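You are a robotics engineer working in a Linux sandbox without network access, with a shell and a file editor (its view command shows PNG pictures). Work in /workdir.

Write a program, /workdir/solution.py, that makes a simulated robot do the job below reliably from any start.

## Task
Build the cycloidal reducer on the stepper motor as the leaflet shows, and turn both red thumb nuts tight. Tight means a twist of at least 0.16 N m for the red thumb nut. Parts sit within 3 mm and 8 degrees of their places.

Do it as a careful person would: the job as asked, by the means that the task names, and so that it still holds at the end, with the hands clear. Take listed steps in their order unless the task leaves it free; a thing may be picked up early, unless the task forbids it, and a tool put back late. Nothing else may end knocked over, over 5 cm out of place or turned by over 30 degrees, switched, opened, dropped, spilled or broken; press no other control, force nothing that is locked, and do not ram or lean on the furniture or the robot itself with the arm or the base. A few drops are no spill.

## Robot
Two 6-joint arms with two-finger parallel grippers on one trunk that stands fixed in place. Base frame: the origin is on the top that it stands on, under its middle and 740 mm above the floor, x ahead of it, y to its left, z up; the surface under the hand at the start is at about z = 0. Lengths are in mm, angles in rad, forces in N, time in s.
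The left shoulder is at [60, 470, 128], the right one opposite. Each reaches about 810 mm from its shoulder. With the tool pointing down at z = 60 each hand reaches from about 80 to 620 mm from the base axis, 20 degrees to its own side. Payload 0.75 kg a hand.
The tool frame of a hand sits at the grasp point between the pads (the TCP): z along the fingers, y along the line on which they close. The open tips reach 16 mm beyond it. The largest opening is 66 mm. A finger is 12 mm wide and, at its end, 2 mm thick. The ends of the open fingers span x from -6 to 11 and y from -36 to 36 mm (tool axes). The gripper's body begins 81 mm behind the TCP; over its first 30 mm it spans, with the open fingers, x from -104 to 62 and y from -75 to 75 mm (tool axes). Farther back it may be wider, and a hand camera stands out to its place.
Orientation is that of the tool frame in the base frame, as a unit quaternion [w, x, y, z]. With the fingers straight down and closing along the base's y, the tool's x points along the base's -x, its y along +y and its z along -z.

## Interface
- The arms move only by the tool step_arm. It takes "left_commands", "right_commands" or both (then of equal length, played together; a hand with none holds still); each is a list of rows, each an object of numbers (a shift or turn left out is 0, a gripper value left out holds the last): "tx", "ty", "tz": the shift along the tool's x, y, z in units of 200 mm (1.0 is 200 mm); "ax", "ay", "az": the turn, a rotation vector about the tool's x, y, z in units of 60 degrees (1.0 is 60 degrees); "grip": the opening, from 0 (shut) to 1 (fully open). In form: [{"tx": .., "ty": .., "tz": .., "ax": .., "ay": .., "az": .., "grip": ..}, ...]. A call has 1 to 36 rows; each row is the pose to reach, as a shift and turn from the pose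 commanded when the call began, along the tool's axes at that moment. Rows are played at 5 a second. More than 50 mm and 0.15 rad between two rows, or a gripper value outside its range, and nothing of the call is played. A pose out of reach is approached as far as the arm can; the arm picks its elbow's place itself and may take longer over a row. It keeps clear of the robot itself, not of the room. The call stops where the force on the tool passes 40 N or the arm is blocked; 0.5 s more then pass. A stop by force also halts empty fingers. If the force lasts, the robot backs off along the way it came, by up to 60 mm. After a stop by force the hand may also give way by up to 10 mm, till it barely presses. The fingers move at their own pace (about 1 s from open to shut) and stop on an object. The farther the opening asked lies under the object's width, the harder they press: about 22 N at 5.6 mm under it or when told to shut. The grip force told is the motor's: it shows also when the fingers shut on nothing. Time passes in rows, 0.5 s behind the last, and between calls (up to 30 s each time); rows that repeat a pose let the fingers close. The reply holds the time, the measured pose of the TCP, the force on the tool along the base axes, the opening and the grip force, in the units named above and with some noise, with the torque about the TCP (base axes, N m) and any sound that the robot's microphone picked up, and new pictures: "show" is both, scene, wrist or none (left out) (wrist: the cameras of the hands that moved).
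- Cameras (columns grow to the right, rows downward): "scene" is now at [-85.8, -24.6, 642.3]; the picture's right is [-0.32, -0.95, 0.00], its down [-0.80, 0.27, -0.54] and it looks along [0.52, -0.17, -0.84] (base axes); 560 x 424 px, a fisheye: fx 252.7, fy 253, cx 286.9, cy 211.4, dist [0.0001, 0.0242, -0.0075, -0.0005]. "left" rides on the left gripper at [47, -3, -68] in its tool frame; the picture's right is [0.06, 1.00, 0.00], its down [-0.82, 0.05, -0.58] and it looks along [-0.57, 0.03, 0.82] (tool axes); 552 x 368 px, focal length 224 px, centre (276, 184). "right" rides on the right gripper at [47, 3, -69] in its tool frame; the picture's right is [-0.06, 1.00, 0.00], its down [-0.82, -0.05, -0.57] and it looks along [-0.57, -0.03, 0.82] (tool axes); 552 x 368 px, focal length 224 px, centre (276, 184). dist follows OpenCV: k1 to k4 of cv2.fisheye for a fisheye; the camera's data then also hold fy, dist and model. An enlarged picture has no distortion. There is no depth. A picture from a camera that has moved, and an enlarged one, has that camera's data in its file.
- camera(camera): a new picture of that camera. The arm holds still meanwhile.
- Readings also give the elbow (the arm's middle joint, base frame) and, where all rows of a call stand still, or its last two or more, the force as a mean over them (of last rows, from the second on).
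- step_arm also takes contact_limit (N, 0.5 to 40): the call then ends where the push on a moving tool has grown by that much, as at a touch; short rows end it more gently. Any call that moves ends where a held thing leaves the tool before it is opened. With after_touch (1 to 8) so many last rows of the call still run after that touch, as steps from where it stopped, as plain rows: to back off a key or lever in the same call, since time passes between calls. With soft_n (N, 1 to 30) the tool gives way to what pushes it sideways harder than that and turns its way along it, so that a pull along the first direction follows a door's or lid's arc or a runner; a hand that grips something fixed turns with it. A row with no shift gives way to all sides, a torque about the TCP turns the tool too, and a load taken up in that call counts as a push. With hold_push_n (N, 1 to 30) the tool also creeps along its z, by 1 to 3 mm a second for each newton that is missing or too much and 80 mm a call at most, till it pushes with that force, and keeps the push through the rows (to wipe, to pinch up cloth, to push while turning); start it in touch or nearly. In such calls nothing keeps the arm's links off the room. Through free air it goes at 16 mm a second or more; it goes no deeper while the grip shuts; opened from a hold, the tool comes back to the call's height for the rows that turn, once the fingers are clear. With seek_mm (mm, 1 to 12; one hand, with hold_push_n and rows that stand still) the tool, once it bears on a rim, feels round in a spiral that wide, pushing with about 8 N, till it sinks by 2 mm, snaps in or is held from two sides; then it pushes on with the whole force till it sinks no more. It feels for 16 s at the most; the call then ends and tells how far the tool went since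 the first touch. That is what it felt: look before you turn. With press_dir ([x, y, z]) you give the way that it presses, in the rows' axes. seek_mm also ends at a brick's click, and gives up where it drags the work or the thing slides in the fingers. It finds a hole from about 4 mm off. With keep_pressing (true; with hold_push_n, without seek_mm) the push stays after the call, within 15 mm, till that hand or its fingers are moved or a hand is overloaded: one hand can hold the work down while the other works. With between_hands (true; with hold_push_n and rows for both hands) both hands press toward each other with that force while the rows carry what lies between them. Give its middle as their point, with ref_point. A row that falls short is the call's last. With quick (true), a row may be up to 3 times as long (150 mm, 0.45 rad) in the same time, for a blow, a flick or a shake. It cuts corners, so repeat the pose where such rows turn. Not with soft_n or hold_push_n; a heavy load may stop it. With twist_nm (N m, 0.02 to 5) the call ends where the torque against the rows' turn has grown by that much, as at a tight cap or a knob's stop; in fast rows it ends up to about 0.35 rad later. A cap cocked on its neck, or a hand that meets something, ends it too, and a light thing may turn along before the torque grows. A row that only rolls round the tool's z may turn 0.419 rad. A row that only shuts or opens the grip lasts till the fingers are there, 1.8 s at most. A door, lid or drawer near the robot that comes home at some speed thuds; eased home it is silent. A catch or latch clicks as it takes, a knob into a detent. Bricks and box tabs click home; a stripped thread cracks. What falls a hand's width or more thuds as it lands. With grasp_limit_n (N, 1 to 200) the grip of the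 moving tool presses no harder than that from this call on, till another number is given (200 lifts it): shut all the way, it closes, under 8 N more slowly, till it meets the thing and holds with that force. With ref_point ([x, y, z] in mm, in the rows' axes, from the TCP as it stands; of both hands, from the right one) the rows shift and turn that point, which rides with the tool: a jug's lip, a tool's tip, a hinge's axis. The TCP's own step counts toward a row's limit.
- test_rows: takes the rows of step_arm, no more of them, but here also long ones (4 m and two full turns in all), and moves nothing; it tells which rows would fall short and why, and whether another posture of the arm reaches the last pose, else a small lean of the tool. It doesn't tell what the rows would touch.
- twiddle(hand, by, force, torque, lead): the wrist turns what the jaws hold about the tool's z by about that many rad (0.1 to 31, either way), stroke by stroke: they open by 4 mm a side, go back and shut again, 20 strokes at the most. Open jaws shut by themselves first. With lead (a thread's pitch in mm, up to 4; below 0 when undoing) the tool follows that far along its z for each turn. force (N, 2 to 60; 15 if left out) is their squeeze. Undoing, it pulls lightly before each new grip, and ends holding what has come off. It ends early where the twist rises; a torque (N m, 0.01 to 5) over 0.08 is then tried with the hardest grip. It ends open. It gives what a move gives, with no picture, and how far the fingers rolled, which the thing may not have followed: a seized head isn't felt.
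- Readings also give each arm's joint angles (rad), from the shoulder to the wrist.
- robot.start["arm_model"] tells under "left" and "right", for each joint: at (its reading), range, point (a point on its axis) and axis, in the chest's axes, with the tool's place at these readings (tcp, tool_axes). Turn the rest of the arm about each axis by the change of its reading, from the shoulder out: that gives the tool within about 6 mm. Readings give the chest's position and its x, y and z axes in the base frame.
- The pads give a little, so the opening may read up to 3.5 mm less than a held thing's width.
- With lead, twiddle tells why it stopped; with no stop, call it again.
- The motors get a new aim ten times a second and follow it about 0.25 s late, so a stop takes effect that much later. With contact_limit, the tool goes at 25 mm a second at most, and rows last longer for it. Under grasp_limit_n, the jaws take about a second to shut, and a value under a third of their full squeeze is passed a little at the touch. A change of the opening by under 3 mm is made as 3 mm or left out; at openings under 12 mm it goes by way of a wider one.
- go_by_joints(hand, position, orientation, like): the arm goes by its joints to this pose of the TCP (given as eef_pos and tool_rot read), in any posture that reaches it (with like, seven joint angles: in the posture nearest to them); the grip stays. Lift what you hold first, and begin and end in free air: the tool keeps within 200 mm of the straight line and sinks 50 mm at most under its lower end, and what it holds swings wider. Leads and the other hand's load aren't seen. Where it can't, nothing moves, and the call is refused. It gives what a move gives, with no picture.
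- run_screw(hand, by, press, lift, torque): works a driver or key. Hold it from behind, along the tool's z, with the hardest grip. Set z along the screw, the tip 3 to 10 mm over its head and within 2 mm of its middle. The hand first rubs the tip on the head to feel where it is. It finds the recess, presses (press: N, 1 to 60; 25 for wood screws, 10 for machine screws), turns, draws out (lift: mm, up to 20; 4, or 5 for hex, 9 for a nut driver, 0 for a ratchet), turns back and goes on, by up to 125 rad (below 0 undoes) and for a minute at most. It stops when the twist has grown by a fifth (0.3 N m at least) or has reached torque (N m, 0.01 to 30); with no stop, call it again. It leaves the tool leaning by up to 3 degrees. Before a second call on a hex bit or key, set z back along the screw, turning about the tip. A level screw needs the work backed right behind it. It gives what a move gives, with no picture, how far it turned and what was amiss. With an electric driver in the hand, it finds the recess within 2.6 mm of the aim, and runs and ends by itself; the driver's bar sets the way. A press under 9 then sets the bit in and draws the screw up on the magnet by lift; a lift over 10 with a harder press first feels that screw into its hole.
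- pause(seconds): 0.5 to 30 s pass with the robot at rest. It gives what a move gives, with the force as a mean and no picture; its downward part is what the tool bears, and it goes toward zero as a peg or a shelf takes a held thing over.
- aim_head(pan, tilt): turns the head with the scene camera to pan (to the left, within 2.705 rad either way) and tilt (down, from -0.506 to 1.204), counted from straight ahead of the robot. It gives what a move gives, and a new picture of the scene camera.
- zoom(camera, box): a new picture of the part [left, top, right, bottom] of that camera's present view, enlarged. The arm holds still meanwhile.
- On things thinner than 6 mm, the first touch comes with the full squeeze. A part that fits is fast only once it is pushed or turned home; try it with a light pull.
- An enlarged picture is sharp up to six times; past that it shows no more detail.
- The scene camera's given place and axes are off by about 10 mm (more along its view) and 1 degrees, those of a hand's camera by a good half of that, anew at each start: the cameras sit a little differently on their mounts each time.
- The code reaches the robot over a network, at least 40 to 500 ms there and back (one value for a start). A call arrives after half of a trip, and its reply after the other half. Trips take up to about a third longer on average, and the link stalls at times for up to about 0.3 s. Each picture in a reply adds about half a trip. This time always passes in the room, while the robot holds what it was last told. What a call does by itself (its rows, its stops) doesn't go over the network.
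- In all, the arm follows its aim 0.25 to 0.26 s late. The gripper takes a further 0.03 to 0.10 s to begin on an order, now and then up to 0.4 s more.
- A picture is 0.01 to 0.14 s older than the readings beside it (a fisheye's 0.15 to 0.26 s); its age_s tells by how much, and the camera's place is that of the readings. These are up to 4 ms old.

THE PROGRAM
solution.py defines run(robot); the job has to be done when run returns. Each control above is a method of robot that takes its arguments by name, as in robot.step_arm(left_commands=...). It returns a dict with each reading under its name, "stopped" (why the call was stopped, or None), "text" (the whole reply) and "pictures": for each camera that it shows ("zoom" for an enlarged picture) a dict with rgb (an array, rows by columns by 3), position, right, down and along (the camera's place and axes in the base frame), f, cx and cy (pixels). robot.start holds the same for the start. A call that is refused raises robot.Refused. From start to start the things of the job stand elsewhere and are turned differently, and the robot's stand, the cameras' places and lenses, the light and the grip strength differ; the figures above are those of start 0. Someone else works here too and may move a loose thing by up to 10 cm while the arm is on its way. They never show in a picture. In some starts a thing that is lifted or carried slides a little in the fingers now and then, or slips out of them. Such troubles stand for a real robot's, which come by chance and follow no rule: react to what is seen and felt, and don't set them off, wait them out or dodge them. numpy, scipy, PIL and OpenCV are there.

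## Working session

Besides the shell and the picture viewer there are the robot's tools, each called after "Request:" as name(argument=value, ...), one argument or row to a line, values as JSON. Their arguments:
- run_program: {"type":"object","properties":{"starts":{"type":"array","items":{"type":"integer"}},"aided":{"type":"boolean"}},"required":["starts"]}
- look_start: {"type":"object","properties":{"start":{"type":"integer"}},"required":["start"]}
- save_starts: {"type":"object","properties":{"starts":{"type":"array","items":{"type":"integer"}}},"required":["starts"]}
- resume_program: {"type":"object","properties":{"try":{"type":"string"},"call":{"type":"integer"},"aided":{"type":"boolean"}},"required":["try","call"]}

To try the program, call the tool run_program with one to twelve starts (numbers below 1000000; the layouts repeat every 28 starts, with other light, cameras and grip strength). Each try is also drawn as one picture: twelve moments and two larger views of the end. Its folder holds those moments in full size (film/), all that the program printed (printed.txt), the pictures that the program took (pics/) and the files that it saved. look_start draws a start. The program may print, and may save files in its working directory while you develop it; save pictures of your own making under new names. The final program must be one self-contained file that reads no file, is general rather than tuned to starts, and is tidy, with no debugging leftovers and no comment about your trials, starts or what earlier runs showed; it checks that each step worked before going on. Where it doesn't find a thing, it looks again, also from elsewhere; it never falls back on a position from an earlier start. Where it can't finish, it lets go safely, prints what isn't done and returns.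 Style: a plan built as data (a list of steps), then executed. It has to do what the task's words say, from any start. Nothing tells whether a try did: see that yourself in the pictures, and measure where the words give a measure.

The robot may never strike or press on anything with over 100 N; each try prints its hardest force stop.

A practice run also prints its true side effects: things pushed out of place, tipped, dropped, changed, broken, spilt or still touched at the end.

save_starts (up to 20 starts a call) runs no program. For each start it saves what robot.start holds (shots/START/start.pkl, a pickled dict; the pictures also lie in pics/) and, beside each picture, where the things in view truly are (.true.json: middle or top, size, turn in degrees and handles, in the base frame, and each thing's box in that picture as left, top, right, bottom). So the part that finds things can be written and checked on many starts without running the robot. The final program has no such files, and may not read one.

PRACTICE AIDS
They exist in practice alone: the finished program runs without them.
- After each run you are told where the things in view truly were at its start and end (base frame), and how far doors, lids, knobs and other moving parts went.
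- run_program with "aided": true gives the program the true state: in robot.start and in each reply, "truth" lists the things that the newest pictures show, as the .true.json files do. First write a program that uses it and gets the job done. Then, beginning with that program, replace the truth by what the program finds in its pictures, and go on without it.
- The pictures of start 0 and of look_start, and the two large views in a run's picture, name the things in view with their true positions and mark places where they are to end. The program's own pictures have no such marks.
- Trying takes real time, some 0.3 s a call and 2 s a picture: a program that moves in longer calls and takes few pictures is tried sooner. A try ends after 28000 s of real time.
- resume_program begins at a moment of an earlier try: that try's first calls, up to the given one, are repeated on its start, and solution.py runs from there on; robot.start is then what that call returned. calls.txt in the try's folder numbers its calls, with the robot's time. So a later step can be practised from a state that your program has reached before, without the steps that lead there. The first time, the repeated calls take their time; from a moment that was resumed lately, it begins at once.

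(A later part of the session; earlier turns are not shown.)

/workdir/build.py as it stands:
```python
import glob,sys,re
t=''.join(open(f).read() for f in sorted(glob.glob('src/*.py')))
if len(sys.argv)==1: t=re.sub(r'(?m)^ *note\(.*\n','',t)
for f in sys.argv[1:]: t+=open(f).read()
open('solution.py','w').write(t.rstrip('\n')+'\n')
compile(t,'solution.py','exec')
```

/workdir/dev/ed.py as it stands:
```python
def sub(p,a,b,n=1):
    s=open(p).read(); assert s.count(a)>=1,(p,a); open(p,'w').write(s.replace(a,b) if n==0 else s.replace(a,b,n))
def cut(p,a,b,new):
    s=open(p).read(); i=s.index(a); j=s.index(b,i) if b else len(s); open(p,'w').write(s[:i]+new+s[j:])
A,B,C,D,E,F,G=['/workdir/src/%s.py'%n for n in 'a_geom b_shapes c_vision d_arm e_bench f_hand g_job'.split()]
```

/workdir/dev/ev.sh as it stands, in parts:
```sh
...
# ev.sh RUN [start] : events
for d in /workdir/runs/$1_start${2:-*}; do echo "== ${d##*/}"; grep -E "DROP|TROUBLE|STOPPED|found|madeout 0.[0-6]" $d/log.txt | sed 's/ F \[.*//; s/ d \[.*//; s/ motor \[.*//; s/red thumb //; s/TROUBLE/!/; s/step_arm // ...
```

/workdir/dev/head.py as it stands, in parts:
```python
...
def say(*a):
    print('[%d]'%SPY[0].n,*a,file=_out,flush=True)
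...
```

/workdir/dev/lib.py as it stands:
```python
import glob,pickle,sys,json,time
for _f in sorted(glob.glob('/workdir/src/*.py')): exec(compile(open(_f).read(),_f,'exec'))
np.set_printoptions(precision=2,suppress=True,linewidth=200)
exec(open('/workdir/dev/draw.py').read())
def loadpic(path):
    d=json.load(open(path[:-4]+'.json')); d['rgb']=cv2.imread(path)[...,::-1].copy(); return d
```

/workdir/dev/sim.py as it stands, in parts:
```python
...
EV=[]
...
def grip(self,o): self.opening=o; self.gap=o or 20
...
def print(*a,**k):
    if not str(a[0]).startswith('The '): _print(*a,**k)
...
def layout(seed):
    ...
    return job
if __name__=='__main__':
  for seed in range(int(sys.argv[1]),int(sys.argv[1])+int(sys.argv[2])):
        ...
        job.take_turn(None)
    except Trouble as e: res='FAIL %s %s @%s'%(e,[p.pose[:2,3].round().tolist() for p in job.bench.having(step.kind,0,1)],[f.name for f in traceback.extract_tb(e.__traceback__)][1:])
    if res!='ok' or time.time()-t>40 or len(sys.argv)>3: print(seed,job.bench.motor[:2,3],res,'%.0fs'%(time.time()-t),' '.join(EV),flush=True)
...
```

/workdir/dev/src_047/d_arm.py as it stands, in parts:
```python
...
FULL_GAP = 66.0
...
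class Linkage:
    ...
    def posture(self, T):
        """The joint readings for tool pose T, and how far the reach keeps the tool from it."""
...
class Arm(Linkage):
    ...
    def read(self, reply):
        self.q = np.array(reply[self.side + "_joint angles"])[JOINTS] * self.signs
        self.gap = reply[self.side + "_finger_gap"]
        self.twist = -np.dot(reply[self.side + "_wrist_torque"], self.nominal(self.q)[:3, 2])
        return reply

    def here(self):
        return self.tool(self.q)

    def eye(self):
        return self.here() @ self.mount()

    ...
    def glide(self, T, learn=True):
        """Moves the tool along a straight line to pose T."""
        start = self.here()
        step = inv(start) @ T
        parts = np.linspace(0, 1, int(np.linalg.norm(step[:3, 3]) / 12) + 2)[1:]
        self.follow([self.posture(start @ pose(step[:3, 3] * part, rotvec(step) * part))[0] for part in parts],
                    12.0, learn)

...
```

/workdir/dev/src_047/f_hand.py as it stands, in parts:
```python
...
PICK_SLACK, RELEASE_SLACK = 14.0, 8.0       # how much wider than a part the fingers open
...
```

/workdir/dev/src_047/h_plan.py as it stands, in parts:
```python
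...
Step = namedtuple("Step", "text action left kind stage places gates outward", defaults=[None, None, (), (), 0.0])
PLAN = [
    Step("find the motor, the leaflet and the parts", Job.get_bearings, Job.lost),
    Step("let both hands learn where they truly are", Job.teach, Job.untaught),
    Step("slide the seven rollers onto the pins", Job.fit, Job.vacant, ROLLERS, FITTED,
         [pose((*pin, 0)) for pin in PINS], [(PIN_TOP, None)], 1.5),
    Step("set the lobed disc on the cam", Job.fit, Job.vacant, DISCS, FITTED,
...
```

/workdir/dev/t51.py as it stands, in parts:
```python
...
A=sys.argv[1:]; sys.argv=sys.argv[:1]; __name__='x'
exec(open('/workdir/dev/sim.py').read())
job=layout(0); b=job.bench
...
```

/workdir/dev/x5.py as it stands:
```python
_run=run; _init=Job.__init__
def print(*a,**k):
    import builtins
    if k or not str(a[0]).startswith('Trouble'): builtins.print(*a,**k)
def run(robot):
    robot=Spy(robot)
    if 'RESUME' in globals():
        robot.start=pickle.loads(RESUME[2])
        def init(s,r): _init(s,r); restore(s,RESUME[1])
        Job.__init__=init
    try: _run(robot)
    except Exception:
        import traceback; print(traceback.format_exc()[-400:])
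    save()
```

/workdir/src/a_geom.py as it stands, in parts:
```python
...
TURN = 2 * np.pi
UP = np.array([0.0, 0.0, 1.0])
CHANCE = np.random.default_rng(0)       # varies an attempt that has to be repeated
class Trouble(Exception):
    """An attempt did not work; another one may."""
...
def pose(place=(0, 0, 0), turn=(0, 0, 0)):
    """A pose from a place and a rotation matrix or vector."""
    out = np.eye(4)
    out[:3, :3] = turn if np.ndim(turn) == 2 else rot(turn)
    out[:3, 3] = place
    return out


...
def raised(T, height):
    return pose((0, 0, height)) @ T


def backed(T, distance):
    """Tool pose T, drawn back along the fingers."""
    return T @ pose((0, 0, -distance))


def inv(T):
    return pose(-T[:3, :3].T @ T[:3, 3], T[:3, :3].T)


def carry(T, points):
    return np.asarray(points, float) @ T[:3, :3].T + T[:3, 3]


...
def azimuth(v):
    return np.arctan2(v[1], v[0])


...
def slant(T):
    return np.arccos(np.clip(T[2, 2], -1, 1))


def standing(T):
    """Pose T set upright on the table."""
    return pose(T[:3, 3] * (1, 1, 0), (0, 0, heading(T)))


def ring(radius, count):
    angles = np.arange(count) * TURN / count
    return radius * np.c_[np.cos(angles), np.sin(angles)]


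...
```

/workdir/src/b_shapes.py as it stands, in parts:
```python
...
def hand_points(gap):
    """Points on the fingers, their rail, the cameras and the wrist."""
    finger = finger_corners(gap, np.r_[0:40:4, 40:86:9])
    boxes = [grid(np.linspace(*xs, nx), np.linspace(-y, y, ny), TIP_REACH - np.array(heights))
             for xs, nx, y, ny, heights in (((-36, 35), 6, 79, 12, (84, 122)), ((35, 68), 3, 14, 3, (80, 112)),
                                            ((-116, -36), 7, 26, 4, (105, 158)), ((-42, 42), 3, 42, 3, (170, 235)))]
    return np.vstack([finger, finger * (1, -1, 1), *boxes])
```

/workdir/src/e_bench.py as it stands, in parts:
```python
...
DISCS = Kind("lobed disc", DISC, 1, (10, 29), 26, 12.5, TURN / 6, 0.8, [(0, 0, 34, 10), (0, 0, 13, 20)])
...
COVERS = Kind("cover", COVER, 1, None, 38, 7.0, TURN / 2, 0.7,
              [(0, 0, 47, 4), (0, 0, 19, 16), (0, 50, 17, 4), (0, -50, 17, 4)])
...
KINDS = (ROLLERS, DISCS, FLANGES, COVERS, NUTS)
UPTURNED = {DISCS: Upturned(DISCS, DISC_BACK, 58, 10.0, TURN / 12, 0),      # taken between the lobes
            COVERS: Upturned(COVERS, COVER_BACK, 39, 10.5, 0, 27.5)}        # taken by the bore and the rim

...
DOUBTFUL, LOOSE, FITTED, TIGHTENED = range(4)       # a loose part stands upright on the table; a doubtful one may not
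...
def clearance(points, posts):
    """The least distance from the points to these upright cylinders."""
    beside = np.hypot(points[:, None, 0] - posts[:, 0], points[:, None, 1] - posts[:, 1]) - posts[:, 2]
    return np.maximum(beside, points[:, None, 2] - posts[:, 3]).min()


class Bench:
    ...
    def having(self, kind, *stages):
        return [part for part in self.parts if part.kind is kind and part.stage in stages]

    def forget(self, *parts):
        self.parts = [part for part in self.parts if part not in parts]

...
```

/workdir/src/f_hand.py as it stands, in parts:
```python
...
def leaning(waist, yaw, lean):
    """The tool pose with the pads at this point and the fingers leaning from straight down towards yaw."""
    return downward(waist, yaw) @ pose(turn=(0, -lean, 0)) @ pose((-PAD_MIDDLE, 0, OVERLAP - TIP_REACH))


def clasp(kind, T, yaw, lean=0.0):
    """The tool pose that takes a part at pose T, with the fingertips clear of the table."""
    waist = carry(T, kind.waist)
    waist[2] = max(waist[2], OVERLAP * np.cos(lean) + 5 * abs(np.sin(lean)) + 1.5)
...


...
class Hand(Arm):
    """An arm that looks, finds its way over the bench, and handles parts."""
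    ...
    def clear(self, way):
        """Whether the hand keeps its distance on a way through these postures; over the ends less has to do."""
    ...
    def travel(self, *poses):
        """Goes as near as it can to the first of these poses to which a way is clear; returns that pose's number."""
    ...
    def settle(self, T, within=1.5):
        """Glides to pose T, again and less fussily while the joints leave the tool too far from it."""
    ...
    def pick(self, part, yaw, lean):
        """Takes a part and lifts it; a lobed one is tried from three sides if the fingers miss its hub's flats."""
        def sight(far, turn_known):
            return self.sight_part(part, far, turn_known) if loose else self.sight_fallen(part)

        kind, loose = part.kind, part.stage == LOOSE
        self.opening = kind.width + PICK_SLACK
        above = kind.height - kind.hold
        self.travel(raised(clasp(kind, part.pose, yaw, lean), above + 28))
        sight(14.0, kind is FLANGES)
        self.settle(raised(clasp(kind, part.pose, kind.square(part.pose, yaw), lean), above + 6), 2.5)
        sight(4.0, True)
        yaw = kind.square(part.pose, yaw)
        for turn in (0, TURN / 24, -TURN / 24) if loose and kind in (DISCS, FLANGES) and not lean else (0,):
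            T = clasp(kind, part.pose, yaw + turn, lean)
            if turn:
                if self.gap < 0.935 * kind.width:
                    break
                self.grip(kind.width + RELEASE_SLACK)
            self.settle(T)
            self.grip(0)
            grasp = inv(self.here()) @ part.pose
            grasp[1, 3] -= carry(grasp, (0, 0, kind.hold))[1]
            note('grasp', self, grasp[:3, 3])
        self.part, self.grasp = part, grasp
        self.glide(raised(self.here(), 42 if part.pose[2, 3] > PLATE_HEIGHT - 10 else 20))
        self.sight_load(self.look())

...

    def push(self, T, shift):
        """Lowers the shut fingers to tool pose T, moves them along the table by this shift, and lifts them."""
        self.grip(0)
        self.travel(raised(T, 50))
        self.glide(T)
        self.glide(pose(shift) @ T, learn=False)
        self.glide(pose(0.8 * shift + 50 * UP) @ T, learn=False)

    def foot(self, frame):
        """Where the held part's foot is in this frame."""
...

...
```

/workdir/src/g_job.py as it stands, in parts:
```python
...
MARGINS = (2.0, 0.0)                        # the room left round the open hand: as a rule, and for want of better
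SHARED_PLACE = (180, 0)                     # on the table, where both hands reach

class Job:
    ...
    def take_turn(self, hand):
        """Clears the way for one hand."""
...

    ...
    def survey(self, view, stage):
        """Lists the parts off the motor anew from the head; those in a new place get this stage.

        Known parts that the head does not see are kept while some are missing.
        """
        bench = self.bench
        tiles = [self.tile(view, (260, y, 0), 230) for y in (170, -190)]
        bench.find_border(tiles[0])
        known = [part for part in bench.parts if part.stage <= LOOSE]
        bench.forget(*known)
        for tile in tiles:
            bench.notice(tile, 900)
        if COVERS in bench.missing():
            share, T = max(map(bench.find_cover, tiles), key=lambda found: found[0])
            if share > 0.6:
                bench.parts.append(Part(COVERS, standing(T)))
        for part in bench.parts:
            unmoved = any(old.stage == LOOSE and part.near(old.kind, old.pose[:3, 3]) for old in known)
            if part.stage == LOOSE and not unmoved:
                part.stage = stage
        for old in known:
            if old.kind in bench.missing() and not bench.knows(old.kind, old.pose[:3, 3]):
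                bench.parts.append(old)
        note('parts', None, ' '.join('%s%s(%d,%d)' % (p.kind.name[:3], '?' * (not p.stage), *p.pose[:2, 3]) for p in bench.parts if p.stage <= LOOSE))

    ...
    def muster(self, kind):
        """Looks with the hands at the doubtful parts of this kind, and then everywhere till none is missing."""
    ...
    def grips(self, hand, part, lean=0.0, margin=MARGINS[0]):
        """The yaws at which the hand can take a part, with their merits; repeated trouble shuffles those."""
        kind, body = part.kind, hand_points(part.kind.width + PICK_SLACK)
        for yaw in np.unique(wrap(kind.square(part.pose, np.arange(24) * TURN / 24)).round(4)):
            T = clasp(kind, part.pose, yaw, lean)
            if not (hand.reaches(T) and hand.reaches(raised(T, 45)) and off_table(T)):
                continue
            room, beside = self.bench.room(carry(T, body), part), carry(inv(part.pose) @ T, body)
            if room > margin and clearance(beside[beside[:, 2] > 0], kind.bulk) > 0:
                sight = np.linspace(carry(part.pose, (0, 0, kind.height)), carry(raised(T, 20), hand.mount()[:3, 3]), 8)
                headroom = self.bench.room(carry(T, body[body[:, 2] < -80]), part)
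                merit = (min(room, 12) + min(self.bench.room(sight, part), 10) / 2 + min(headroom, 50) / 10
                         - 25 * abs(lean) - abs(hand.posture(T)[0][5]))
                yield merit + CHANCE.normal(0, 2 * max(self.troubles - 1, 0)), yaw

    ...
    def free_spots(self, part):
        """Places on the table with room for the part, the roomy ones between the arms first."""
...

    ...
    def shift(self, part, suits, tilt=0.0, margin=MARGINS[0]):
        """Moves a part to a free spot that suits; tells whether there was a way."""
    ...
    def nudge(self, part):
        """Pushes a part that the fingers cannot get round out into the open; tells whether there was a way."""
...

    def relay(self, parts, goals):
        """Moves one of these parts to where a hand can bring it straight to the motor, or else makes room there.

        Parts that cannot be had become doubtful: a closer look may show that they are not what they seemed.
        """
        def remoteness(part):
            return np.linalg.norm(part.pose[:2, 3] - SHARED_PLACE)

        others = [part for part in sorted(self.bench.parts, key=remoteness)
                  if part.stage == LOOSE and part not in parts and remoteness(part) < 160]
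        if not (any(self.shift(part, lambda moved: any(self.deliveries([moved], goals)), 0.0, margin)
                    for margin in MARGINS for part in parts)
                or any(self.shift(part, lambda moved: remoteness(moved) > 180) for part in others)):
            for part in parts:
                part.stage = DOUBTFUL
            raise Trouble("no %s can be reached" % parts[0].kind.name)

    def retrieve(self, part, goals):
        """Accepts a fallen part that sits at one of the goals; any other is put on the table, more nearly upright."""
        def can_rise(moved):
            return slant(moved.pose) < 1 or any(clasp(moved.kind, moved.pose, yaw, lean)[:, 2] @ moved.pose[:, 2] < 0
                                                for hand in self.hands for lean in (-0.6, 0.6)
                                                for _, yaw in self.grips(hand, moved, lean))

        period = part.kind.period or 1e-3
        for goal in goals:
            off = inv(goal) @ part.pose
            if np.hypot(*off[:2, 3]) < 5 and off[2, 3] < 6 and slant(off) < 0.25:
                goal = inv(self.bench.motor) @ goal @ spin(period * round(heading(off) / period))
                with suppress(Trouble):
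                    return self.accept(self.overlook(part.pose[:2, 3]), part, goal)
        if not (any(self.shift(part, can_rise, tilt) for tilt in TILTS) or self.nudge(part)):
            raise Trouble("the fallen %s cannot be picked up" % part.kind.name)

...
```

View /workdir/pics/m.png

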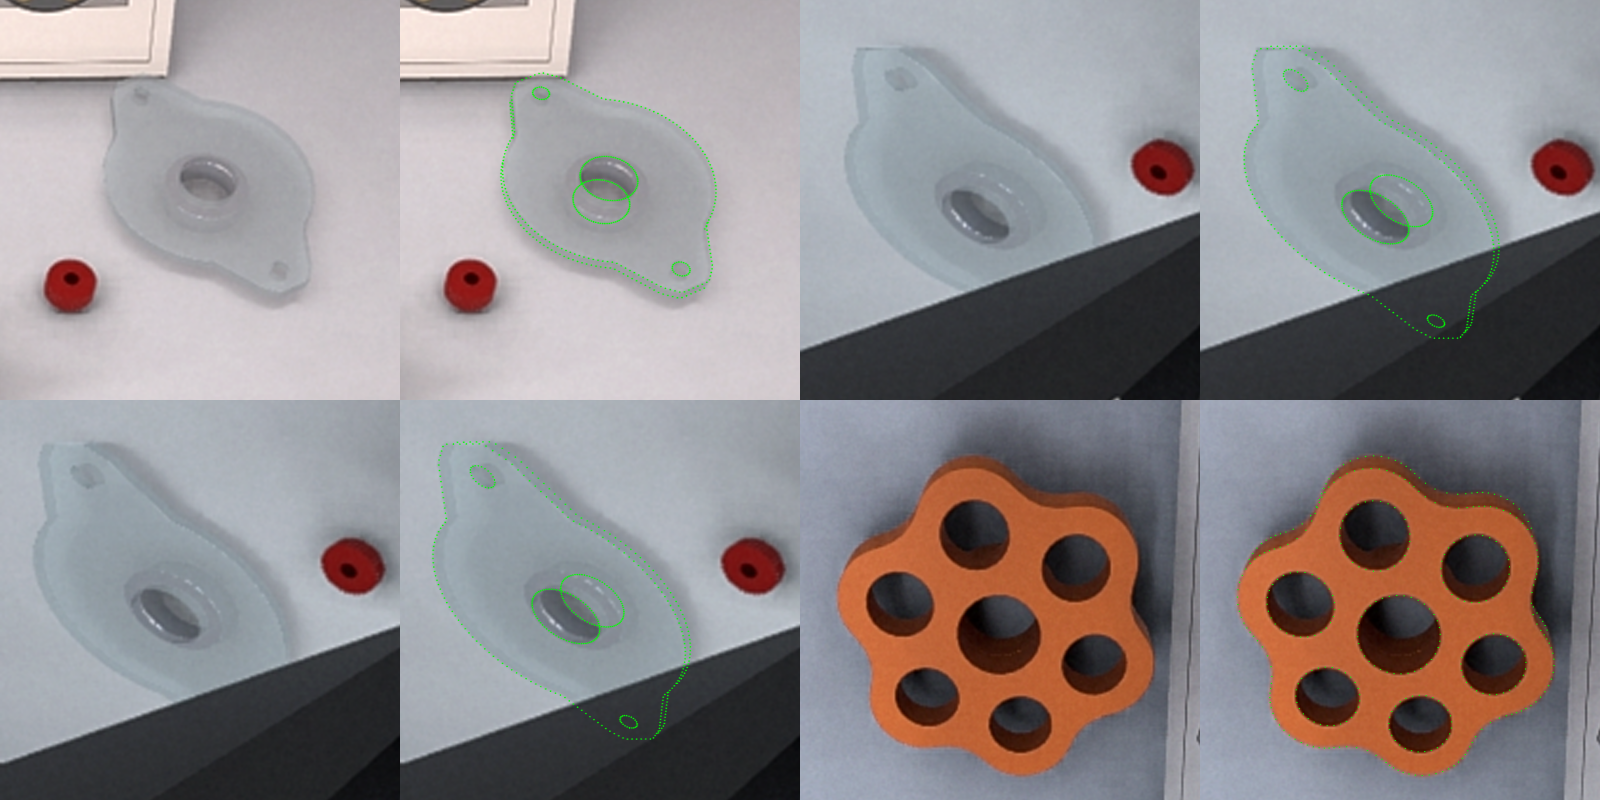

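```bash
cd /workdir; cat > /tmp/e4.py <<'EOF'
exec(open('/workdir/dev/ed.py').read())
sub(E,'COVER_BACK, 39, 10.5, 0, 27.5)','COVER_BACK, 39, 12.0, 0, 27.5)')
sub(G,'''            if share > 0.6:
                bench.parts''','''            if share > 0.5:
                bench.parts''')
sub(F,'''        self.opening = kind.width + PICK_SLACK
''','''        self.opening = min(kind.width + PICK_SLACK, FULL_GAP)
''')
sub(F,'self.travel(raised(clasp(kind, part.pose, yaw, lean), above + 28))','self.travel(backed(clasp(kind, part.pose, yaw, lean), above + 28))')
sub(F,'self.settle(raised(clasp(kind, part.pose, kind.square','self.settle(backed(clasp(kind, part.pose, kind.square')
sub(F,'''carry(grasp, (0, 0, kind.hold))[1]''','''carry(grasp, kind.waist)[1]''')
sub(F,'''    def push(self''','''    def tip_over(self, options):
        """Holds the part at the first of these tool poses with a clear way, lets go, and withdraws to its partner."""
        T, away = options[self.travel(*(raised(T, 15) for T, _ in options))]
        self.settle(T, 2.5)
        note('tipped', self, self.foot(np.eye(4)), slant(self.here() @ self.grasp), self.q)
        self.grip(self.part.kind.width + PICK_SLACK)
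        self.part.pose, self.part = standing(backed(T, 35)), None
        self.glide(away, learn=False)
        self.glide(raised(away, 60))

    def push(self''')
sub(G,'''SHARED_PLACE =''','''TAKE_LEAN, TIP_LEAN = -0.65, 1.3            # of the fingers, before and after they tip an upturned part over
SHARED_PLACE =''')
sub(G,'''            room, beside = self.bench.room(carry(T, body), part), carry(inv(part.pose) @ T, body)
            if room > margin and clearance(beside[beside[:, 2] > 0], kind.bulk) > 0:
''','''            room = min(self.bench.room(carry(backed(T, far), body), part) for far in ((0, 40) if lean else (0,)))
            beside = carry(inv(part.pose) @ T, body)
            if room > margin and (isinstance(kind, Upturned) or clearance(beside[beside[:, 2] > 0], kind.bulk) > 0):
''')
sub(G,'''    def relay(self''','''    def tippings(self, hand):
        """Where the hand can stand its upturned part on edge, leaning towards it: merit, tool pose, and way out."""
        part, body = hand.part, hand_points(FULL_GAP)
        height = max(50, 1 - carry(leaning(0 * UP, 0, TIP_LEAN) @ hand.grasp, part.kind.shape.corners)[:, 2].min())
        for spot in self.free_spots(part)[:200:4]:
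            for way in np.c_[ring(1, 16), np.zeros(16)]:
                T, away = (leaning(spot[:3, 3] + ahead * way + height * UP, azimuth(way), lean)
                           for ahead, lean in ((35, TIP_LEAN), (-65, 0.8)))
                q = hand.posture(T)[0]
                if q[4] > 0.7 and abs(q[3]) < 2.2 and all(map(hand.reaches, (T, raised(T, 40), away, backed(T, 200)))):
                    room = min(self.bench.room(points, part) for points in
                               (carry(T, body), carry(away, body), carry(T @ hand.grasp, part.kind.shape.corners)))
                    if room > 12:
                        yield min(room, 40) - 10 * abs(q[3]) + CHANCE.normal(0, 5 * self.troubles), T, away

    def turn_over(self, part):
        """Tips a flat part that lies upside down over onto its face, or else moves it to where that can be done."""
        def takings(upturned):
            return [(merit, hand, yaw) for hand in self.hands for merit, yaw in self.grips(hand, upturned, TAKE_LEAN)]

        kind, part.kind = part.kind, UPTURNED[part.kind]
        part.pose = part.pose @ part.kind.flip
        choice = max(takings(part), key=lambda option: option[0], default=None)
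        if choice is not None:
            _, hand, yaw = choice
            note('relay', hand, 'turn over', part.pose[:2, 3], yaw, TAKE_LEAN, (0, 0))
            self.pick(hand, part, yaw, TAKE_LEAN)
            hand.tip_over([option[1:] for option in sorted(self.tippings(hand), key=lambda option: -option[0])[:8]])
        elif not (self.shift(part, takings) or self.nudge(part)):
            raise Trouble("the upturned %s cannot be picked up" % kind.name)
        part.kind = kind

    def relay(self''')
sub(G,'''        period = part.kind.period or 1e-3
''','''        if part.kind in UPTURNED and slant(part.pose) > TURN / 4:
            return self.turn_over(part)
        period = part.kind.period or 1e-3
''')
EOF
python3 /tmp/e4.py
cat > dev/sim3.py <<'EOF'
# turning over in the kinematic sim: sim3.py first count
exec(open('/workdir/dev/sim.py').read().split("if __name__")[0])
Hand.sight_fallen=lambda *a:None
_n=note
def note(tag,hand=None,*a):
    _n(tag,hand,*a)
    if tag=='tipped': EV.append('TIP %s sl%.2f q%s'%(a[0].round(),a[1],a[2][3:].round(1)))
    if tag=='nudge': EV.append('nudge')
for seed in range(int(sys.argv[1]),int(sys.argv[1])+int(sys.argv[2])):
    job=layout(seed); b=job.bench; EV.clear(); t=time.time(); kind=(DISCS,COVERS)[seed%2]
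    for p in list(b.parts):
        if KINDS.index(p.kind)<KINDS.index(kind): b.forget(p)
    part=b.having(kind,1)[0]; res='LOOP'
    try:
        for k in range(4):
            part.pose=standing(part.pose)@UPTURNED[kind].flip; part.stage=DOUBTFUL
            job.retrieve(part,[])
            if EV[-1][0]=='T': res='ok'; break
        job.take_turn(None)
    except Trouble as e: res='FAIL %s %s'%(e,part.pose[:2,3])
    print(seed,kind.name[:3],res,'%.0fs'%(time.time()-t),' '.join(EV),flush=True)
EOF
for i in 0 1 2 3; do OMP_NUM_THREADS=1 python3 dev/sim3.py $((i*8)) 8 > /tmp/s3_$i.txt 2>&1 & done; wait; cat /tmp/s3_?.txt | cut -c1-200
```

```text
0 lob ok 2s ~rtur(280,-147)l-0.65>(0,0) TIP [ 164. -270.   55.] sl1.95 q[-0.8  1.6  2.8]
1 cov ok 3s ~rcov(250,-268)l0.00>(144,-120) ~rtur(143,-120)l-0.65>(0,0) TIP [ 168. -284.   69.] sl1.95 q[-0.9  1.6  2.8]
2 lob ok 3s ~ltur(431,105)l-0.65>(0,0) TIP [440. 162.  55.] sl1.95 q[ 1.4  1.3 -2.4]
3 cov ok 2s ~ltur(240,41)l-0.65>(0,0) TIP [147. 114.  69.] sl1.95 q[-1.1  1.6  2.5]
4 lob ok 2s ~ltur(356,285)l-0.65>(0,0) TIP [154.  86.  55.] sl1.95 q[ 2.   1.2 -2.9]
5 cov ok 2s ~rtur(293,-174)l-0.65>(0,0) TIP [ 168. -100.   69.] sl1.95 q[ 1.   1.6 -2.5]
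6 lob ok 2s ~rtur(194,-73)l-0.65>(0,0) TIP [ 164. -282.   55.] sl1.95 q[-0.8  1.6  2.8]
7 cov ok 1s ~ltur(445,71)l-0.65>(0,0) TIP [111. 186.  69.] sl1.95 q[-1.   1.6  2.6]
8 lob ok 2s ~rtur(442,-257)l-0.65>(0,0) TIP [408.  96.  55.] sl1.95 q[-1.4  1.3  1.8]
9 cov ok 2s ~rtur(371,-168)l-0.65>(0,0) TIP [ 132. -160.   69.] sl1.95 q[ 1.   1.6 -2.7]
10 lob ok 3s ~rtur(117,-189)l-0.65>(0,0) TIP [ 172. -150.   55.] sl1.95 q[ 1.   1.6 -2.6]
11 cov ok 2s ~rtur(390,99)l-0.65>(0,0) TIP [360. 176.  69.] sl1.95 q[-1.6  0.9  1.9]
12 lob ok 2s ~rtur(235,-138)l-0.65>(0,0) TIP [126.   8.  55.] sl1.95 q[ 2.1  1.  -2.7]
13 cov ok 2s ~rtur(277,-279)l-0.65>(0,0) TIP [ 135. -150.   69.] sl1.95 q[ 1.1  1.6 -2.5]
14 lob ok 2s ~rtur(340,-338)l-0.65>(0,0) TIP [ 136. -186.   55.] sl1.95 q[ 1.   1.6 -2.7]
15 cov ok 2s ~rtur(342,-308)l-0.65>(0,0) TIP [ 147. -150.   69.] sl1.95 q[ 1.   1.6 -2.5]
16 lob ok 2s ~ltur(343,189)l-0.65>(0,0) TIP [368. 186.  55.] sl1.95 q[ 1.3  1.4 -2.5]
17 cov ok 3s ~rtur(129,-43)l-0.65>(0,0) TIP [ 147. -162.   69.] sl1.95 q[ 1.   1.6 -2.6]
18 lob ok 2s ~ltur(131,138)l-0.65>(0,0) TIP [168. 180.  55.] sl1.95 q[ 1.1  1.5 -2.7]
19 cov ok 5s ~lcov(97,161)l0.00>(156,-108) ~rtur(155,-107)l-0.65>(0,0) TIP [ 132. -148.   69.] sl1.95 q[ 1.   1.6 -2.7]
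20 lob ok 2s ~ltur(355,170)l-0.65>(0,0) TIP [416. 150.  55.] sl1.95 q[ 1.4  1.4 -2.4]
21 cov ok 2s ~rtur(169,-36)l-0.65>(0,0) TIP [ 156. -148.   69.] sl1.95 q[ 1.   1.6 -2.6]
22 lob ok 1s ~rtur(236,-300)l-0.65>(0,0) TIP [ 180. -228.   55.] sl1.95 q[-1.1  1.4  2.8]
23 cov ok 1s ~ltur(322,163)l-0.65>(0,0) TIP [132. 172.  69.] sl1.95 q[-1.   1.6  2.7]
24 lob ok 3s ~rtur(139,-212)l-0.65>(0,0) TIP [266. 142.  55.] sl1.95 q[ 1.3  1.4 -1.8]
25 cov ok 2s ~rtur(217,-265)l-0.65>(0,0) TIP [ 170. -153.   69.] sl1.95 q[-1.1  1.5  2.7]
26 lob ok 2s ~rtur(429,-111)l-0.65>(0,0) TIP [ 136. -174.   55.] sl1.95 q[ 1.   1.6 -2.7]
27 cov ok 1s ~ltur(106,249)l-0.65>(0,0) TIP [177. 246.  69.] sl1.95 q[ 0.8  1.6 -2.8]
28 lob ok 2s ~ltur(95,143)l-0.65>(0,0) TIP [136. 186.  55.] sl1.95 q[-1.   1.6  2.7]
29 cov ok 2s ~rtur(157,-176)l-0.65>(0,0) TIP [ 218. -220.   69.] sl1.95 q[-1.3  1.4  2.7]
30 lob ok 2s ~ltur(304,94)l-0.65>(0,0) TIP [380.  78.  55.] sl1.95 q[ 2.1  1.  -2.7]
31 cov ok 3s ~lcov(68,217)l-0.15>(192,0) ~ltur(191,0)l-0.65>(0,0) TIP [135. 186.  69.] sl1.95 q[-1.   1.6  2.6]
```

```bash
cd /workdir; cat > /tmp/e5.py <<'EOF'
exec(open('/workdir/dev/ed.py').read())
sub(G,'''                if q[4] > 0.7 and abs(q[3]) < 2.2 and all(map(hand.reaches, (T, raised(T, 40), away, backed(T, 200)))):
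''','''                if (q[4] > 0.7 and abs(q[3]) < 2.2 and abs(hand.posture(away)[0] - q).max() < 1.2
                        and all(map(hand.reaches, (T, raised(T, 40), away, backed(T, 200))))):
''')
EOF
python3 /tmp/e5.py; OMP_NUM_THREADS=1 python3 dev/sim3.py 0 8 | cut -c1-150
cat > dev/x10.py <<'EOF'
# practice: flip cover and disc on purpose, then let the program right them
TODO=[COVERS,DISCS,COVERS,DISCS]; PH=['flip']
def _left(job,step): return TODO
def _act(job,step):
    kind=TODO[0]; b=job.bench
    job.muster(kind)
    fallen,parts=b.having(kind,DOUBTFUL),b.having(kind,LOOSE)
    if fallen: return job.retrieve(fallen[0],[])
    if not parts: raise Trouble('none seen')
    part=parts[0]
    if PH[0]=='right': say('RIGHTED',kind.name); TODO.pop(0); PH[0]='flip'; return
    tk=lambda p:[(m,h,y) for h in job.hands for m,y in job.grips(h,p,TAKE_LEAN)]
    o=tk(part)
    if not o:
        if not job.shift(part,tk): TODO.pop(0)
        return
    _,hand,yaw=max(o,key=lambda o:o[0]); say('FLIPPING',kind.name)
    job.pick(hand,part,yaw,TAKE_LEAN); part.stage=DOUBTFUL
    hand.tip_over([o[1:] for o in sorted(job.tippings(hand),key=lambda o:-o[0])[:8]]); PH[0]='right'; say('FLIPPED')
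PLAN[2:]=[Step('flip',_act,_left)]
EOF
python3 build.py dev/head.py dev/x5.py dev/x10.py
```

```text
0 lob ok 1s ~rtur(280,-147)l-0.65>(0,0) TIP [ 164. -270.   55.] sl1.95 q[-0.8  1.6  2.8]
1 cov ok 2s ~rcov(250,-268)l0.00>(144,-120) ~rtur(143,-120)l-0.65>(0,0) TIP [ 168. -284.   69.] sl1.95 q[-0.9  1.6  2.8]
2 lob ok 1s ~ltur(431,105)l-0.65>(0,0) TIP [440. 162.  55.] sl1.95 q[ 1.4  1.3 -2.4]
3 cov ok 1s ~ltur(240,41)l-0.65>(0,0) TIP [147. 114.  69.] sl1.95 q[-1.1  1.6  2.5]
4 lob ok 1s ~ltur(356,285)l-0.65>(0,0) TIP [154.  86.  55.] sl1.95 q[ 2.   1.2 -2.9]
5 cov ok 1s ~rtur(293,-174)l-0.65>(0,0) TIP [ 168. -100.   69.] sl1.95 q[ 1.   1.6 -2.5]
6 lob ok 1s ~rtur(194,-73)l-0.65>(0,0) TIP [ 164. -282.   55.] sl1.95 q[-0.8  1.6  2.8]
7 cov ok 1s ~ltur(445,71)l-0.65>(0,0) TIP [111. 186.  69.] sl1.95 q[-1.   1.6  2.6]
```

Request:
run_program(
  starts=[1,5,9,11],
  aided=true,
)

```text
start 1: the program ran to its end; ended at 468 s after 256 calls; force stops 1, the hardest at 40 N; side effects: none; picture: runs/049_start1/film.png
truly, at the start (base frame, mm): roller middle [468.0, 295.0, 8.0], turned 10.0 degrees; roller middle [286.0, -74.0, 8.0], turned 99.0 degrees; roller middle [229.0, 129.0, 8.0], turned -8.0 degrees; roller middle [331.0, 264.0, 8.0], turned 102.0 degrees; roller middle [411.0, -5.0, 8.0], turned 108.0 degrees; roller middle [397.0, 61.0, 8.0], turned -86.0 degrees; lobed disc middle [207.0, 243.0, 10.0], turned 99.0 degrees; output flange middle [332.0, 113.0, 24.0], turned -22.0 degrees; cover middle [265.0, -256.0, 8.0], turned -69.0 degrees; red thumb nut middle [452.0, -272.0, 7.0], turned -169.0 degrees; red thumb nut middle [245.0, 59.0, 7.0], turned -25.0 degrees; brass thumb nut middle [315.0, 375.0, 7.0], turned 90.0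 degrees; brass thumb nut middle [255.0, 375.0, 7.0], turned 90.0 degrees; leaflet middle [567.0, 36.0, 133.0], turned -87.0 degrees; toothed rack middle [320.0, 476.0, 16.0], turned 86.0 degrees; toothed rack middle [244.0, 475.0, 16.0], turned -87.0 degrees
truly, at the end (base frame, mm): roller middle [286.0, -74.0, 8.0], turned 99.0 degrees; roller middle [411.0, -5.0, 8.0], turned 108.0 degrees; roller middle [397.0, 61.0, 8.0], turned -86.0 degrees; lobed disc middle [207.0, 243.0, 10.0], turned 99.0 degrees; output flange middle [332.0, 113.0, 24.0], turned -22.0 degrees; cover middle [186.0, -31.0, 8.0], turned 114.0 degrees; red thumb nut middle [452.0, -272.0, 7.0], turned -169.0 degrees; red thumb nut middle [245.0, 59.0, 7.0], turned -25.0 degrees; brass thumb nut middle [255.0, 375.0, 7.0], turned 90.0 degrees; brass thumb nut middle [315.0, 375.0, 7.0], turned 90.0 degrees; toothed rack middle [320.0, 476.0, 16.0], turned 86.0 degrees; toothed rack middle [244.0, 475.0, 16.0], turned -87.0 degrees; cover plate middle [405.0, 475.0, 9.0], turned -2.0 degrees; leaflet middle [593.0, 640.0, 133.0], turned -90.0 degrees; servo middle [245.0, 780.0, 22.0], turned -84.0 degrees
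Not done: flip.

start 5: the program ran to its end; ended at 674 s after 346 calls; force stops 5, the hardest at 44 N; side effects: none; picture: runs/049_start5/film.png
truly, at the start (base frame, mm): roller middle [268.0, -178.0, 8.0], turned -112.0 degrees; roller middle [429.0, 174.0, 8.0], turned -10.0 degrees; roller middle [300.0, 38.0, 8.0], turned -126.0 degrees; roller middle [242.0, -97.0, 8.0], turned 118.0 degrees; roller middle [402.0, 115.0, 8.0], turned -161.0 degrees; lobed disc middle [434.0, -202.0, 10.0], turned -179.0 degrees; output flange middle [68.0, -251.0, 24.0], turned -153.0 degrees; cover middle [277.0, -299.0, 8.0], turned -74.0 degrees; red thumb nut middle [342.0, 19.0, 7.0], turned -47.0 degrees; red thumb nut middle [154.0, -55.0, 7.0], turned -171.0 degrees; leaflet middle [593.0, 540.0, 133.0], turned -90.0 degrees; cover plate middle [405.0, 375.0, 9.0], turned -2.0 degrees; toothed rack middle [320.0, 376.0, 16.0], turned 86.0 degrees; toothed rack middle [244.0, 375.0, 16.0], turned -87.0 degrees; brass thumb nut middle [315.0, 275.0, 7.0], turned 90.0 degrees; brass thumb nut middle [255.0, 275.0, 7.0], turned 90.0 degrees
truly, at the end (base frame, mm): roller middle [268.0, -178.0, 8.0], turned -112.0 degrees; roller middle [300.0, 38.0, 8.0], turned -126.0 degrees; roller middle [242.0, -97.0, 8.0], turned 118.0 degrees; lobed disc middle [122.0, -144.0, 10.0], turned -180.0 degrees; output flange middle [68.0, -251.0, 24.0], turned -153.0 degrees; cover middle [140.0, -20.0, 9.0], turned 16.0 degrees; red thumb nut middle [342.0, 19.0, 7.0], turned -47.0 degrees; red thumb nut middle [150.0, -61.0, 7.0], turned -166.0 degrees; toothed rack middle [244.0, 375.0, 16.0], turned -87.0 degrees; toothed rack middle [320.0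, 376.0, 16.0], turned 86.0 degrees; brass thumb nut middle [255.0, 275.0, 7.0], turned 90.0 degrees; brass thumb nut middle [315.0, 275.0, 7.0], turned 90.0 degrees; cover plate middle [405.0, 375.0, 9.0], turned -2.0 degrees; servo middle [245.0, 680.0, 22.0], turned -84.0 degrees; leaflet middle [593.0, 540.0, 133.0], turned -90.0 degrees; gripper finger middle [244.0, 771.0, 32.0], turned -95.0 degrees
Not done: flip.

start 9: the program ran to its end; ended at 2703 s after 1009 calls; force stops 8, the hardest at 48 N; side effects: none; picture: runs/049_start9/film.png
truly, at the start (base frame, mm): roller middle [315.0, 164.0, 8.0], turned 89.0 degrees; roller middle [392.0, 150.0, 8.0], turned 25.0 degrees; roller middle [323.0, 280.0, 8.0], turned -32.0 degrees; roller middle [398.0, -7.0, 8.0], turned -94.0 degrees; lobed disc middle [181.0, -66.0, 10.0], turned 9.0 degrees; output flange middle [80.0, -216.0, 24.0], turned 2.0 degrees; cover middle [369.0, -215.0, 8.0], turned 49.0 degrees; red thumb nut middle [297.0, -326.0, 7.0], turned -19.0 degrees; red thumb nut middle [173.0, 2.0, 7.0], turned 78.0 degrees; leaflet middle [566.0, 53.0, 133.0], turned -89.0 degrees; brass thumb nut middle [265.0, 375.0, 7.0], turned 90.0 degrees; brass thumb nut middle [205.0, 375.0, 7.0], turned 90.0 degrees; toothed rack middle [270.0, 476.0, 16.0], turned 86.0 degrees; cover plate middle [355.0, 475.0, 9.0], turned -2.0 degrees; toothed rack middle [194.0, 475.0, 16.0], turned -87.0 degrees
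truly, at the end (base frame, mm): roller middle [174.0, 149.0, 8.0], turned 34.0 degrees; roller middle [315.0, 164.0, 8.0], turned 89.0 degrees; roller middle [392.0, 150.0, 8.0], turned 25.0 degrees; roller middle [177.0, -151.0, 8.0], turned 15.0 degrees; roller middle [398.0, -7.0, 8.0], turned -94.0 degrees; lobed disc middle [207.0, -87.0, 31.0], turned -133.0 degrees; output flange middle [80.0, -216.0, 24.0], turned 2.0 degrees; cover middle [371.0, -218.0, 8.0], turned -161.0 degrees; red thumb nut middle [297.0, -326.0, 7.0], turned -19.0 degrees; red thumb nut middle [170.0, 10.0, 7.0], turned 94.0 degrees; brass thumb nut middle [265.0, 375.0, 7.0], turned 90.0 degrees; toothed rack middle [270.0, 476.0, 16.0], turned 86.0 degrees; brass thumb nut middle [205.0, 375.0, 7.0], turned 90.0 degrees; cover plate middle [355.0, 475.0, 9.0], turned -2.0 degrees; toothed rack middle [194.0, 475.0, 16.0], turned -87.0 degrees; leaflet middle [543.0, 640.0, 133.0], turned -90.0 degrees
Not done: flip.

start 11: the program ran to its end; ended at 920 s after 413 calls; force stops 0; side effects: none; picture: runs/049_start11/film.png
truly, at the start (base frame, mm): roller middle [434.0, -126.0, 8.0], turned -37.0 degrees; roller middle [326.0, 225.0, 8.0], turned -51.0 degrees; roller middle [244.0, 121.0, 8.0], turned -7.0 degrees; roller middle [293.0, 87.0, 8.0], turned 103.0 degrees; roller middle [237.0, 174.0, 8.0], turned -27.0 degrees; lobed disc middle [420.0, 194.0, 10.0], turned 150.0 degrees; output flange middle [434.0, 9.0, 24.0], turned -8.0 degrees; cover middle [361.0, -180.0, 8.0], turned 92.0 degrees; red thumb nut middle [431.0, -67.0, 7.0], turned 116.0 degrees; brass thumb nut middle [255.0, 325.0, 7.0], turned 90.0 degrees; brass thumb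 nut middle [315.0, 325.0, 7.0], turned 90.0 degrees; toothed rack middle [321.0, 425.0, 16.0], turned 86.0 degrees; leaflet middle [601.0, -61.0, 133.0], turned -88.0 degrees; toothed rack middle [245.0, 424.0, 16.0], turned -87.0 degrees; cover plate middle [405.0, 425.0, 9.0], turned -2.0 degrees
truly, at the end (base frame, mm): roller middle [165.0, 214.0, 8.0], turned -176.0 degrees; roller middle [434.0, -126.0, 8.0], turned -37.0 degrees; roller middle [198.0, 172.0, 8.0], turned 21.0 degrees; roller middle [326.0, 225.0, 8.0], turned -51.0 degrees; roller middle [244.0, 121.0, 8.0], turned -7.0 degrees; roller middle [293.0, 87.0, 8.0], turned 103.0 degrees; roller middle [237.0, 174.0, 8.0], turned -27.0 degrees; lobed disc middle [133.0, 14.0, 31.0], turned -119.0 degrees; output flange middle [434.0, 9.0, 24.0], turned -8.0 degrees; cover middle [207.0, -151.0, 8.0], turned 25.0 degrees; red thumb nut middle [476.0, -313.0, 7.0], turned 86.0 degrees; red thumb nut middle [431.0, -67.0, 7.0], turned 116.0 degrees; toothed rack middle [321.0, 425.0, 16.0], turned 86.0 degrees; toothed rack middle [245.0, 424.0, 16.0], turned -87.0 degrees; brass thumb nut middle [315.0, 325.0, 7.0], turned 90.0 degrees; brass thumb nut middle [255.0, 325.0, 7.0], turned 90.0 degrees
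Not done: flip.
```

```bash
cd /workdir; for s in 1 5 9 11; do echo "== $s"; grep -E "FLIP|RIGHTED|nudge|TROUBLE|STOPPED|found|relay|tipped|CRASH" runs/049_start$s/log.txt | sed 's/ F \[.*//; s/step_arm STOPPED: stopped in//; s/; the commanded.*//' | grep -v "stopped on its way" | cut -c1-150 | tr -s ' ' | head -32; done
```

```text
== 1
[29] FLIPPING cover
[44] r tipped [ 87.44 -239.14 52.78] 1.9434803434312866 [ 0.78 0.44 2.2 0.77 1.61 -2.8 ]
[47] FLIPPED
[50] r found cover [ 44.16 -241.32 10.52] slant 180
[50] r relay cover [ 44.2 -241.33] 1.7436 -0.3 [192. -24.] 0.0
[73] r found cover [191.7 -24.56 8.97] slant 180
[73] r relay cover [191.71 -24.5 ] 2.6202 0.0 [ 144. -132.] 0.0
[98] r found cover [ 144.71 -134.71 10.3 ] slant 180
[98] r relay turn over [ 144.7 -134.71] 0.2665 -0.65 (0, 0)
[112] r tipped [ 166.96 -287.27 67.93] 1.9409968034902474 [ 1.87 0.36 2.29 -0.81 1.57 2.77]
[120] r found cover [ 180.4 -303.53 10.92] slant 180
[120] r relay turn over [ 180.44 -303.52] 0.0299 -0.65 (0, 0)
[133] r tipped [ 166.68 -286.79 68.93] 1.9448510212230934 [ 1.87 0.36 2.29 -0.81 1.57 2.76]
[140] r found cover [ 171.09 -282.7 10.64] slant 180
[140] r relay turn over [ 171.09 -282.68] 0.6637 -0.65 (0, 0)
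[144] TROUBLE the cover does not lie as it seemed to
[153] r found cover [ 171.98 -284.28 11.72] slant 179
[153] r relay turn over [ 172.06 -284.37] 0.6617 -0.65 (0, 0)
[156] TROUBLE the cover does not lie as it seemed to
[165] r found cover [ 171.93 -282.7 11.07] slant 179
[165] r relay turn over [ 172.01 -282.76] 0.6653 -0.65 (0, 0)
[169] TROUBLE the cover does not lie as it seemed to
[178] r found cover [ 171.87 -283.11 10.67] slant 179
[178] r relay turn over [ 171.93 -283.19] 0.6649 -0.65 (0, 0)
[182] TROUBLE the cover does not lie as it seemed to
[190] r found cover [ 171.49 -280.17 11.81] slant 179
[190] r relay turn over [ 171.53 -280.05] 0.6685 -0.65 (0, 0)
[193] TROUBLE the cover does not lie as it seemed to
[202] r found cover [ 172.56 -284.37 12.25] slant 179
[202] r relay turn over [ 172.67 -284.46] 0.6616 -0.65 (0, 0)
[215] row 2 (right hand): the force on the tool passed its limit at 40 N (the readings are from after the stop)
[225] r found cover [ 168.84 -285.53 10.41] slant 179
== 5
[29] FLIPPING cover
[46] r tipped [187.46 221.78 51.21] 1.9455768978664514 [ 1.19 0.9 1.23 1.77 0.77 -2.1 ]
[49] FLIPPED
[54] l found cover [184.97 246.67 6.4 ] slant 177
[54] l nudge cover [184.97 246.67 6.4 ] [256.93 241.53 20.73] [-0.15 0.26 -0.96] [-94. 0. 0.]
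[62] l found cover [110.28 237.82 10.37] slant 179
[62] l nudge cover [110.28 237.82 10.37] [ 46.54 258.29 20.73] [ 0. 0.3 -0.96] [ 86.84 -35.97 0. ]
[70] l found cover [185.81 206.13 4.43] slant 179
[70] l relay turn over [185.76 206.04] -2.3342 -0.65 (0, 0)
[82] row 2 (left hand): the force on the tool passed its limit at 40 N (the readings are from after the stop)
[92] l found cover [186.97 207.32 4.23] slant 179
[92] l relay turn over [186.92 207.26] -2.3392 -0.65 (0, 0)
[114] l tipped [166.9 73.88 67.77] 1.9485289011768245 [-0.78 0.56 1.88 -1.13 1.62 2.48]
[120] l found cover [150.34 63.47 7.12] slant 177
[120] l relay turn over [149.86 63.41] 2.7456 -0.65 (0, 0)
[137] row 3 (left hand): the force on the tool passed its limit at 40 N (the readings are from after the stop)
[148] l found cover [169.83 36.66 3.68] slant 179
[148] l relay cover [169.75 36.67] -0.3817 0.0 [180. 48.] 0.0
[166] row 2 (left hand): the force on the tool passed its limit at 41 N (the readings are from after the stop)
[179] l found cover [186.64 0.44 4.27] slant 180
[179] r relay cover [186.65 0.38] -0.4321 0.0 [192. 48.] 0.0
[205] l found cover [191.08 41.98 4.5 ] slant 179
[205] l relay turn over [191.19 41.9 ] -0.0104 -0.65 (0, 0)
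[219] row 2 (left hand): the force on the tool passed its limit at 44 N (the readings are from after the stop)
[237] r found cover [185.66 49.69 -2.03] slant 2
[237] RIGHTED cover
[237] FLIPPING lobed disc
[253] r tipped [ 376.61 -192.05 53.69] 1.9545898097335201 [ 0.18 0.58 1.9 1.24 1.49 -2.5 ]
[256] FLIPPED
[259] r found lobed disc [ 347.16 -163.42 12.32] slant 7
[259] r relay lobed disc [ 347.21 -162.13] 1.5913 0.0 [ 132. -132.] 0
[283] r found lobed disc [ 136.16 -140.52 7.93] slant 0
== 9
[29] FLIPPING cover
[43] r tipped [ 303.82 -123.52 52.69] 1.9395400850842817 [ 0.45 0.66 1.72 1.13 1.61 -2.44]
[46] FLIPPED
[69] r found cover [285.06 -99.04 -6.26] slant 22
[69] r relay cover [282.13 -98.32] -0.2385 -0.44999999999999996 [ 276. -132.] 0
[72] TROUBLE the cover does not lie as it seemed to
[80] r found cover [ 293.34 -104.06 1.49] slant 179
[80] r relay turn over [ 293.44 -103.98] -2.3863 -0.65 (0, 0)
[95] TROUBLE the right hand does not settle
[104] r found cover [295.46 -99.23 2.04] slant 174
[104] r relay turn over [294.87 -98.6 ] -2.3971 -0.65 (0, 0)
[122] TROUBLE the cover is not in the right hand
[140] r found cover [313.46 -51.13 7.5 ] slant 180
[140] r nudge cover [313.46 -51.13 7.5 ] [246.82 -55.21 21.32] [-0.28 0.49 -0.83] [94. 0. 0.]
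[144] row 5 (right hand): the force on the tool passed its limit at 40 N (the readings are from after the stop)
[155] l found cover [328.51 -47.06 -2.64] slant 14
[155] r relay cover [330.42 -47.41] 2.5497 0.15 [ 276. -132.] 0
[159] TROUBLE the cover does not lie as it seemed to
[166] r found cover [327.01 -45.72 6.64] slant 15
[166] r relay cover [328.71 -46.93] 2.5261 0.3 [ 276. -132.] 0
[170] TROUBLE the cover does not lie as it seemed to
[177] r found cover [326.19 -47.19 7.25] slant 178
[177] r nudge cover [326.19 -47.19 7.25] [354.95 12.48 21.32] [-0.28 0.49 -0.83] [-35.97 -86.84 0. ]
[186] r found cover [ 288.44 -130.67 1.48] slant 173
[186] r relay turn over [ 287.48 -130.6 ] -2.5516 -0.65 (0, 0)
[201] TROUBLE the right hand does not settle
[211] r found cover [ 292.61 -128.87 2.87] slant 174
[211] r relay turn over [ 291.73 -128.73] -2.5594 -0.65 (0, 0)
[227] row 2 (right hand): the force on the tool passed its limit at 43 N (the readings are from after the stop)
[237] r found cover [ 320.79 -108.94 1.89] slant 179
[237] r relay turn over [ 320.94 -108.88] -2.5393 -0.65 (0, 0)
[247] row 4 (right hand): the force on the tool passed its limit at 40 N (the readings are from after the stop)
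== 11
[29] FLIPPING cover
[44] r tipped [ 150.11 -173.47 61.76] 1.9529374016971064 [ 0.64 0.49 2.06 1. 1.63 -2.68]
[47] FLIPPED
[50] r found cover [ 108. -178.36 7.32] slant 180
[50] r relay turn over [ 108.03 -178.37] 0.9319 -0.65 (0, 0)
[64] r tipped [ 159.01 -146.39 68.15] 1.9634860175077236 [ 0.64 0.47 2.06 1. 1.64 -2.66]
[70] r found cover [ 208.72 -157.85 7.41] slant 1
[70] RIGHTED cover
[70] FLIPPING lobed disc
[86] l tipped [124.1 -0.03 55.25] 1.9391899779213408 [-1.04 0.39 2.31 -2.11 1.05 2.78]
[89] FLIPPED
[129] TROUBLE none seen
[177] TROUBLE none seen
[223] TROUBLE none seen
[268] TROUBLE none seen
[312] TROUBLE none seen
[362] TROUBLE none seen
[412] TROUBLE none seen
```

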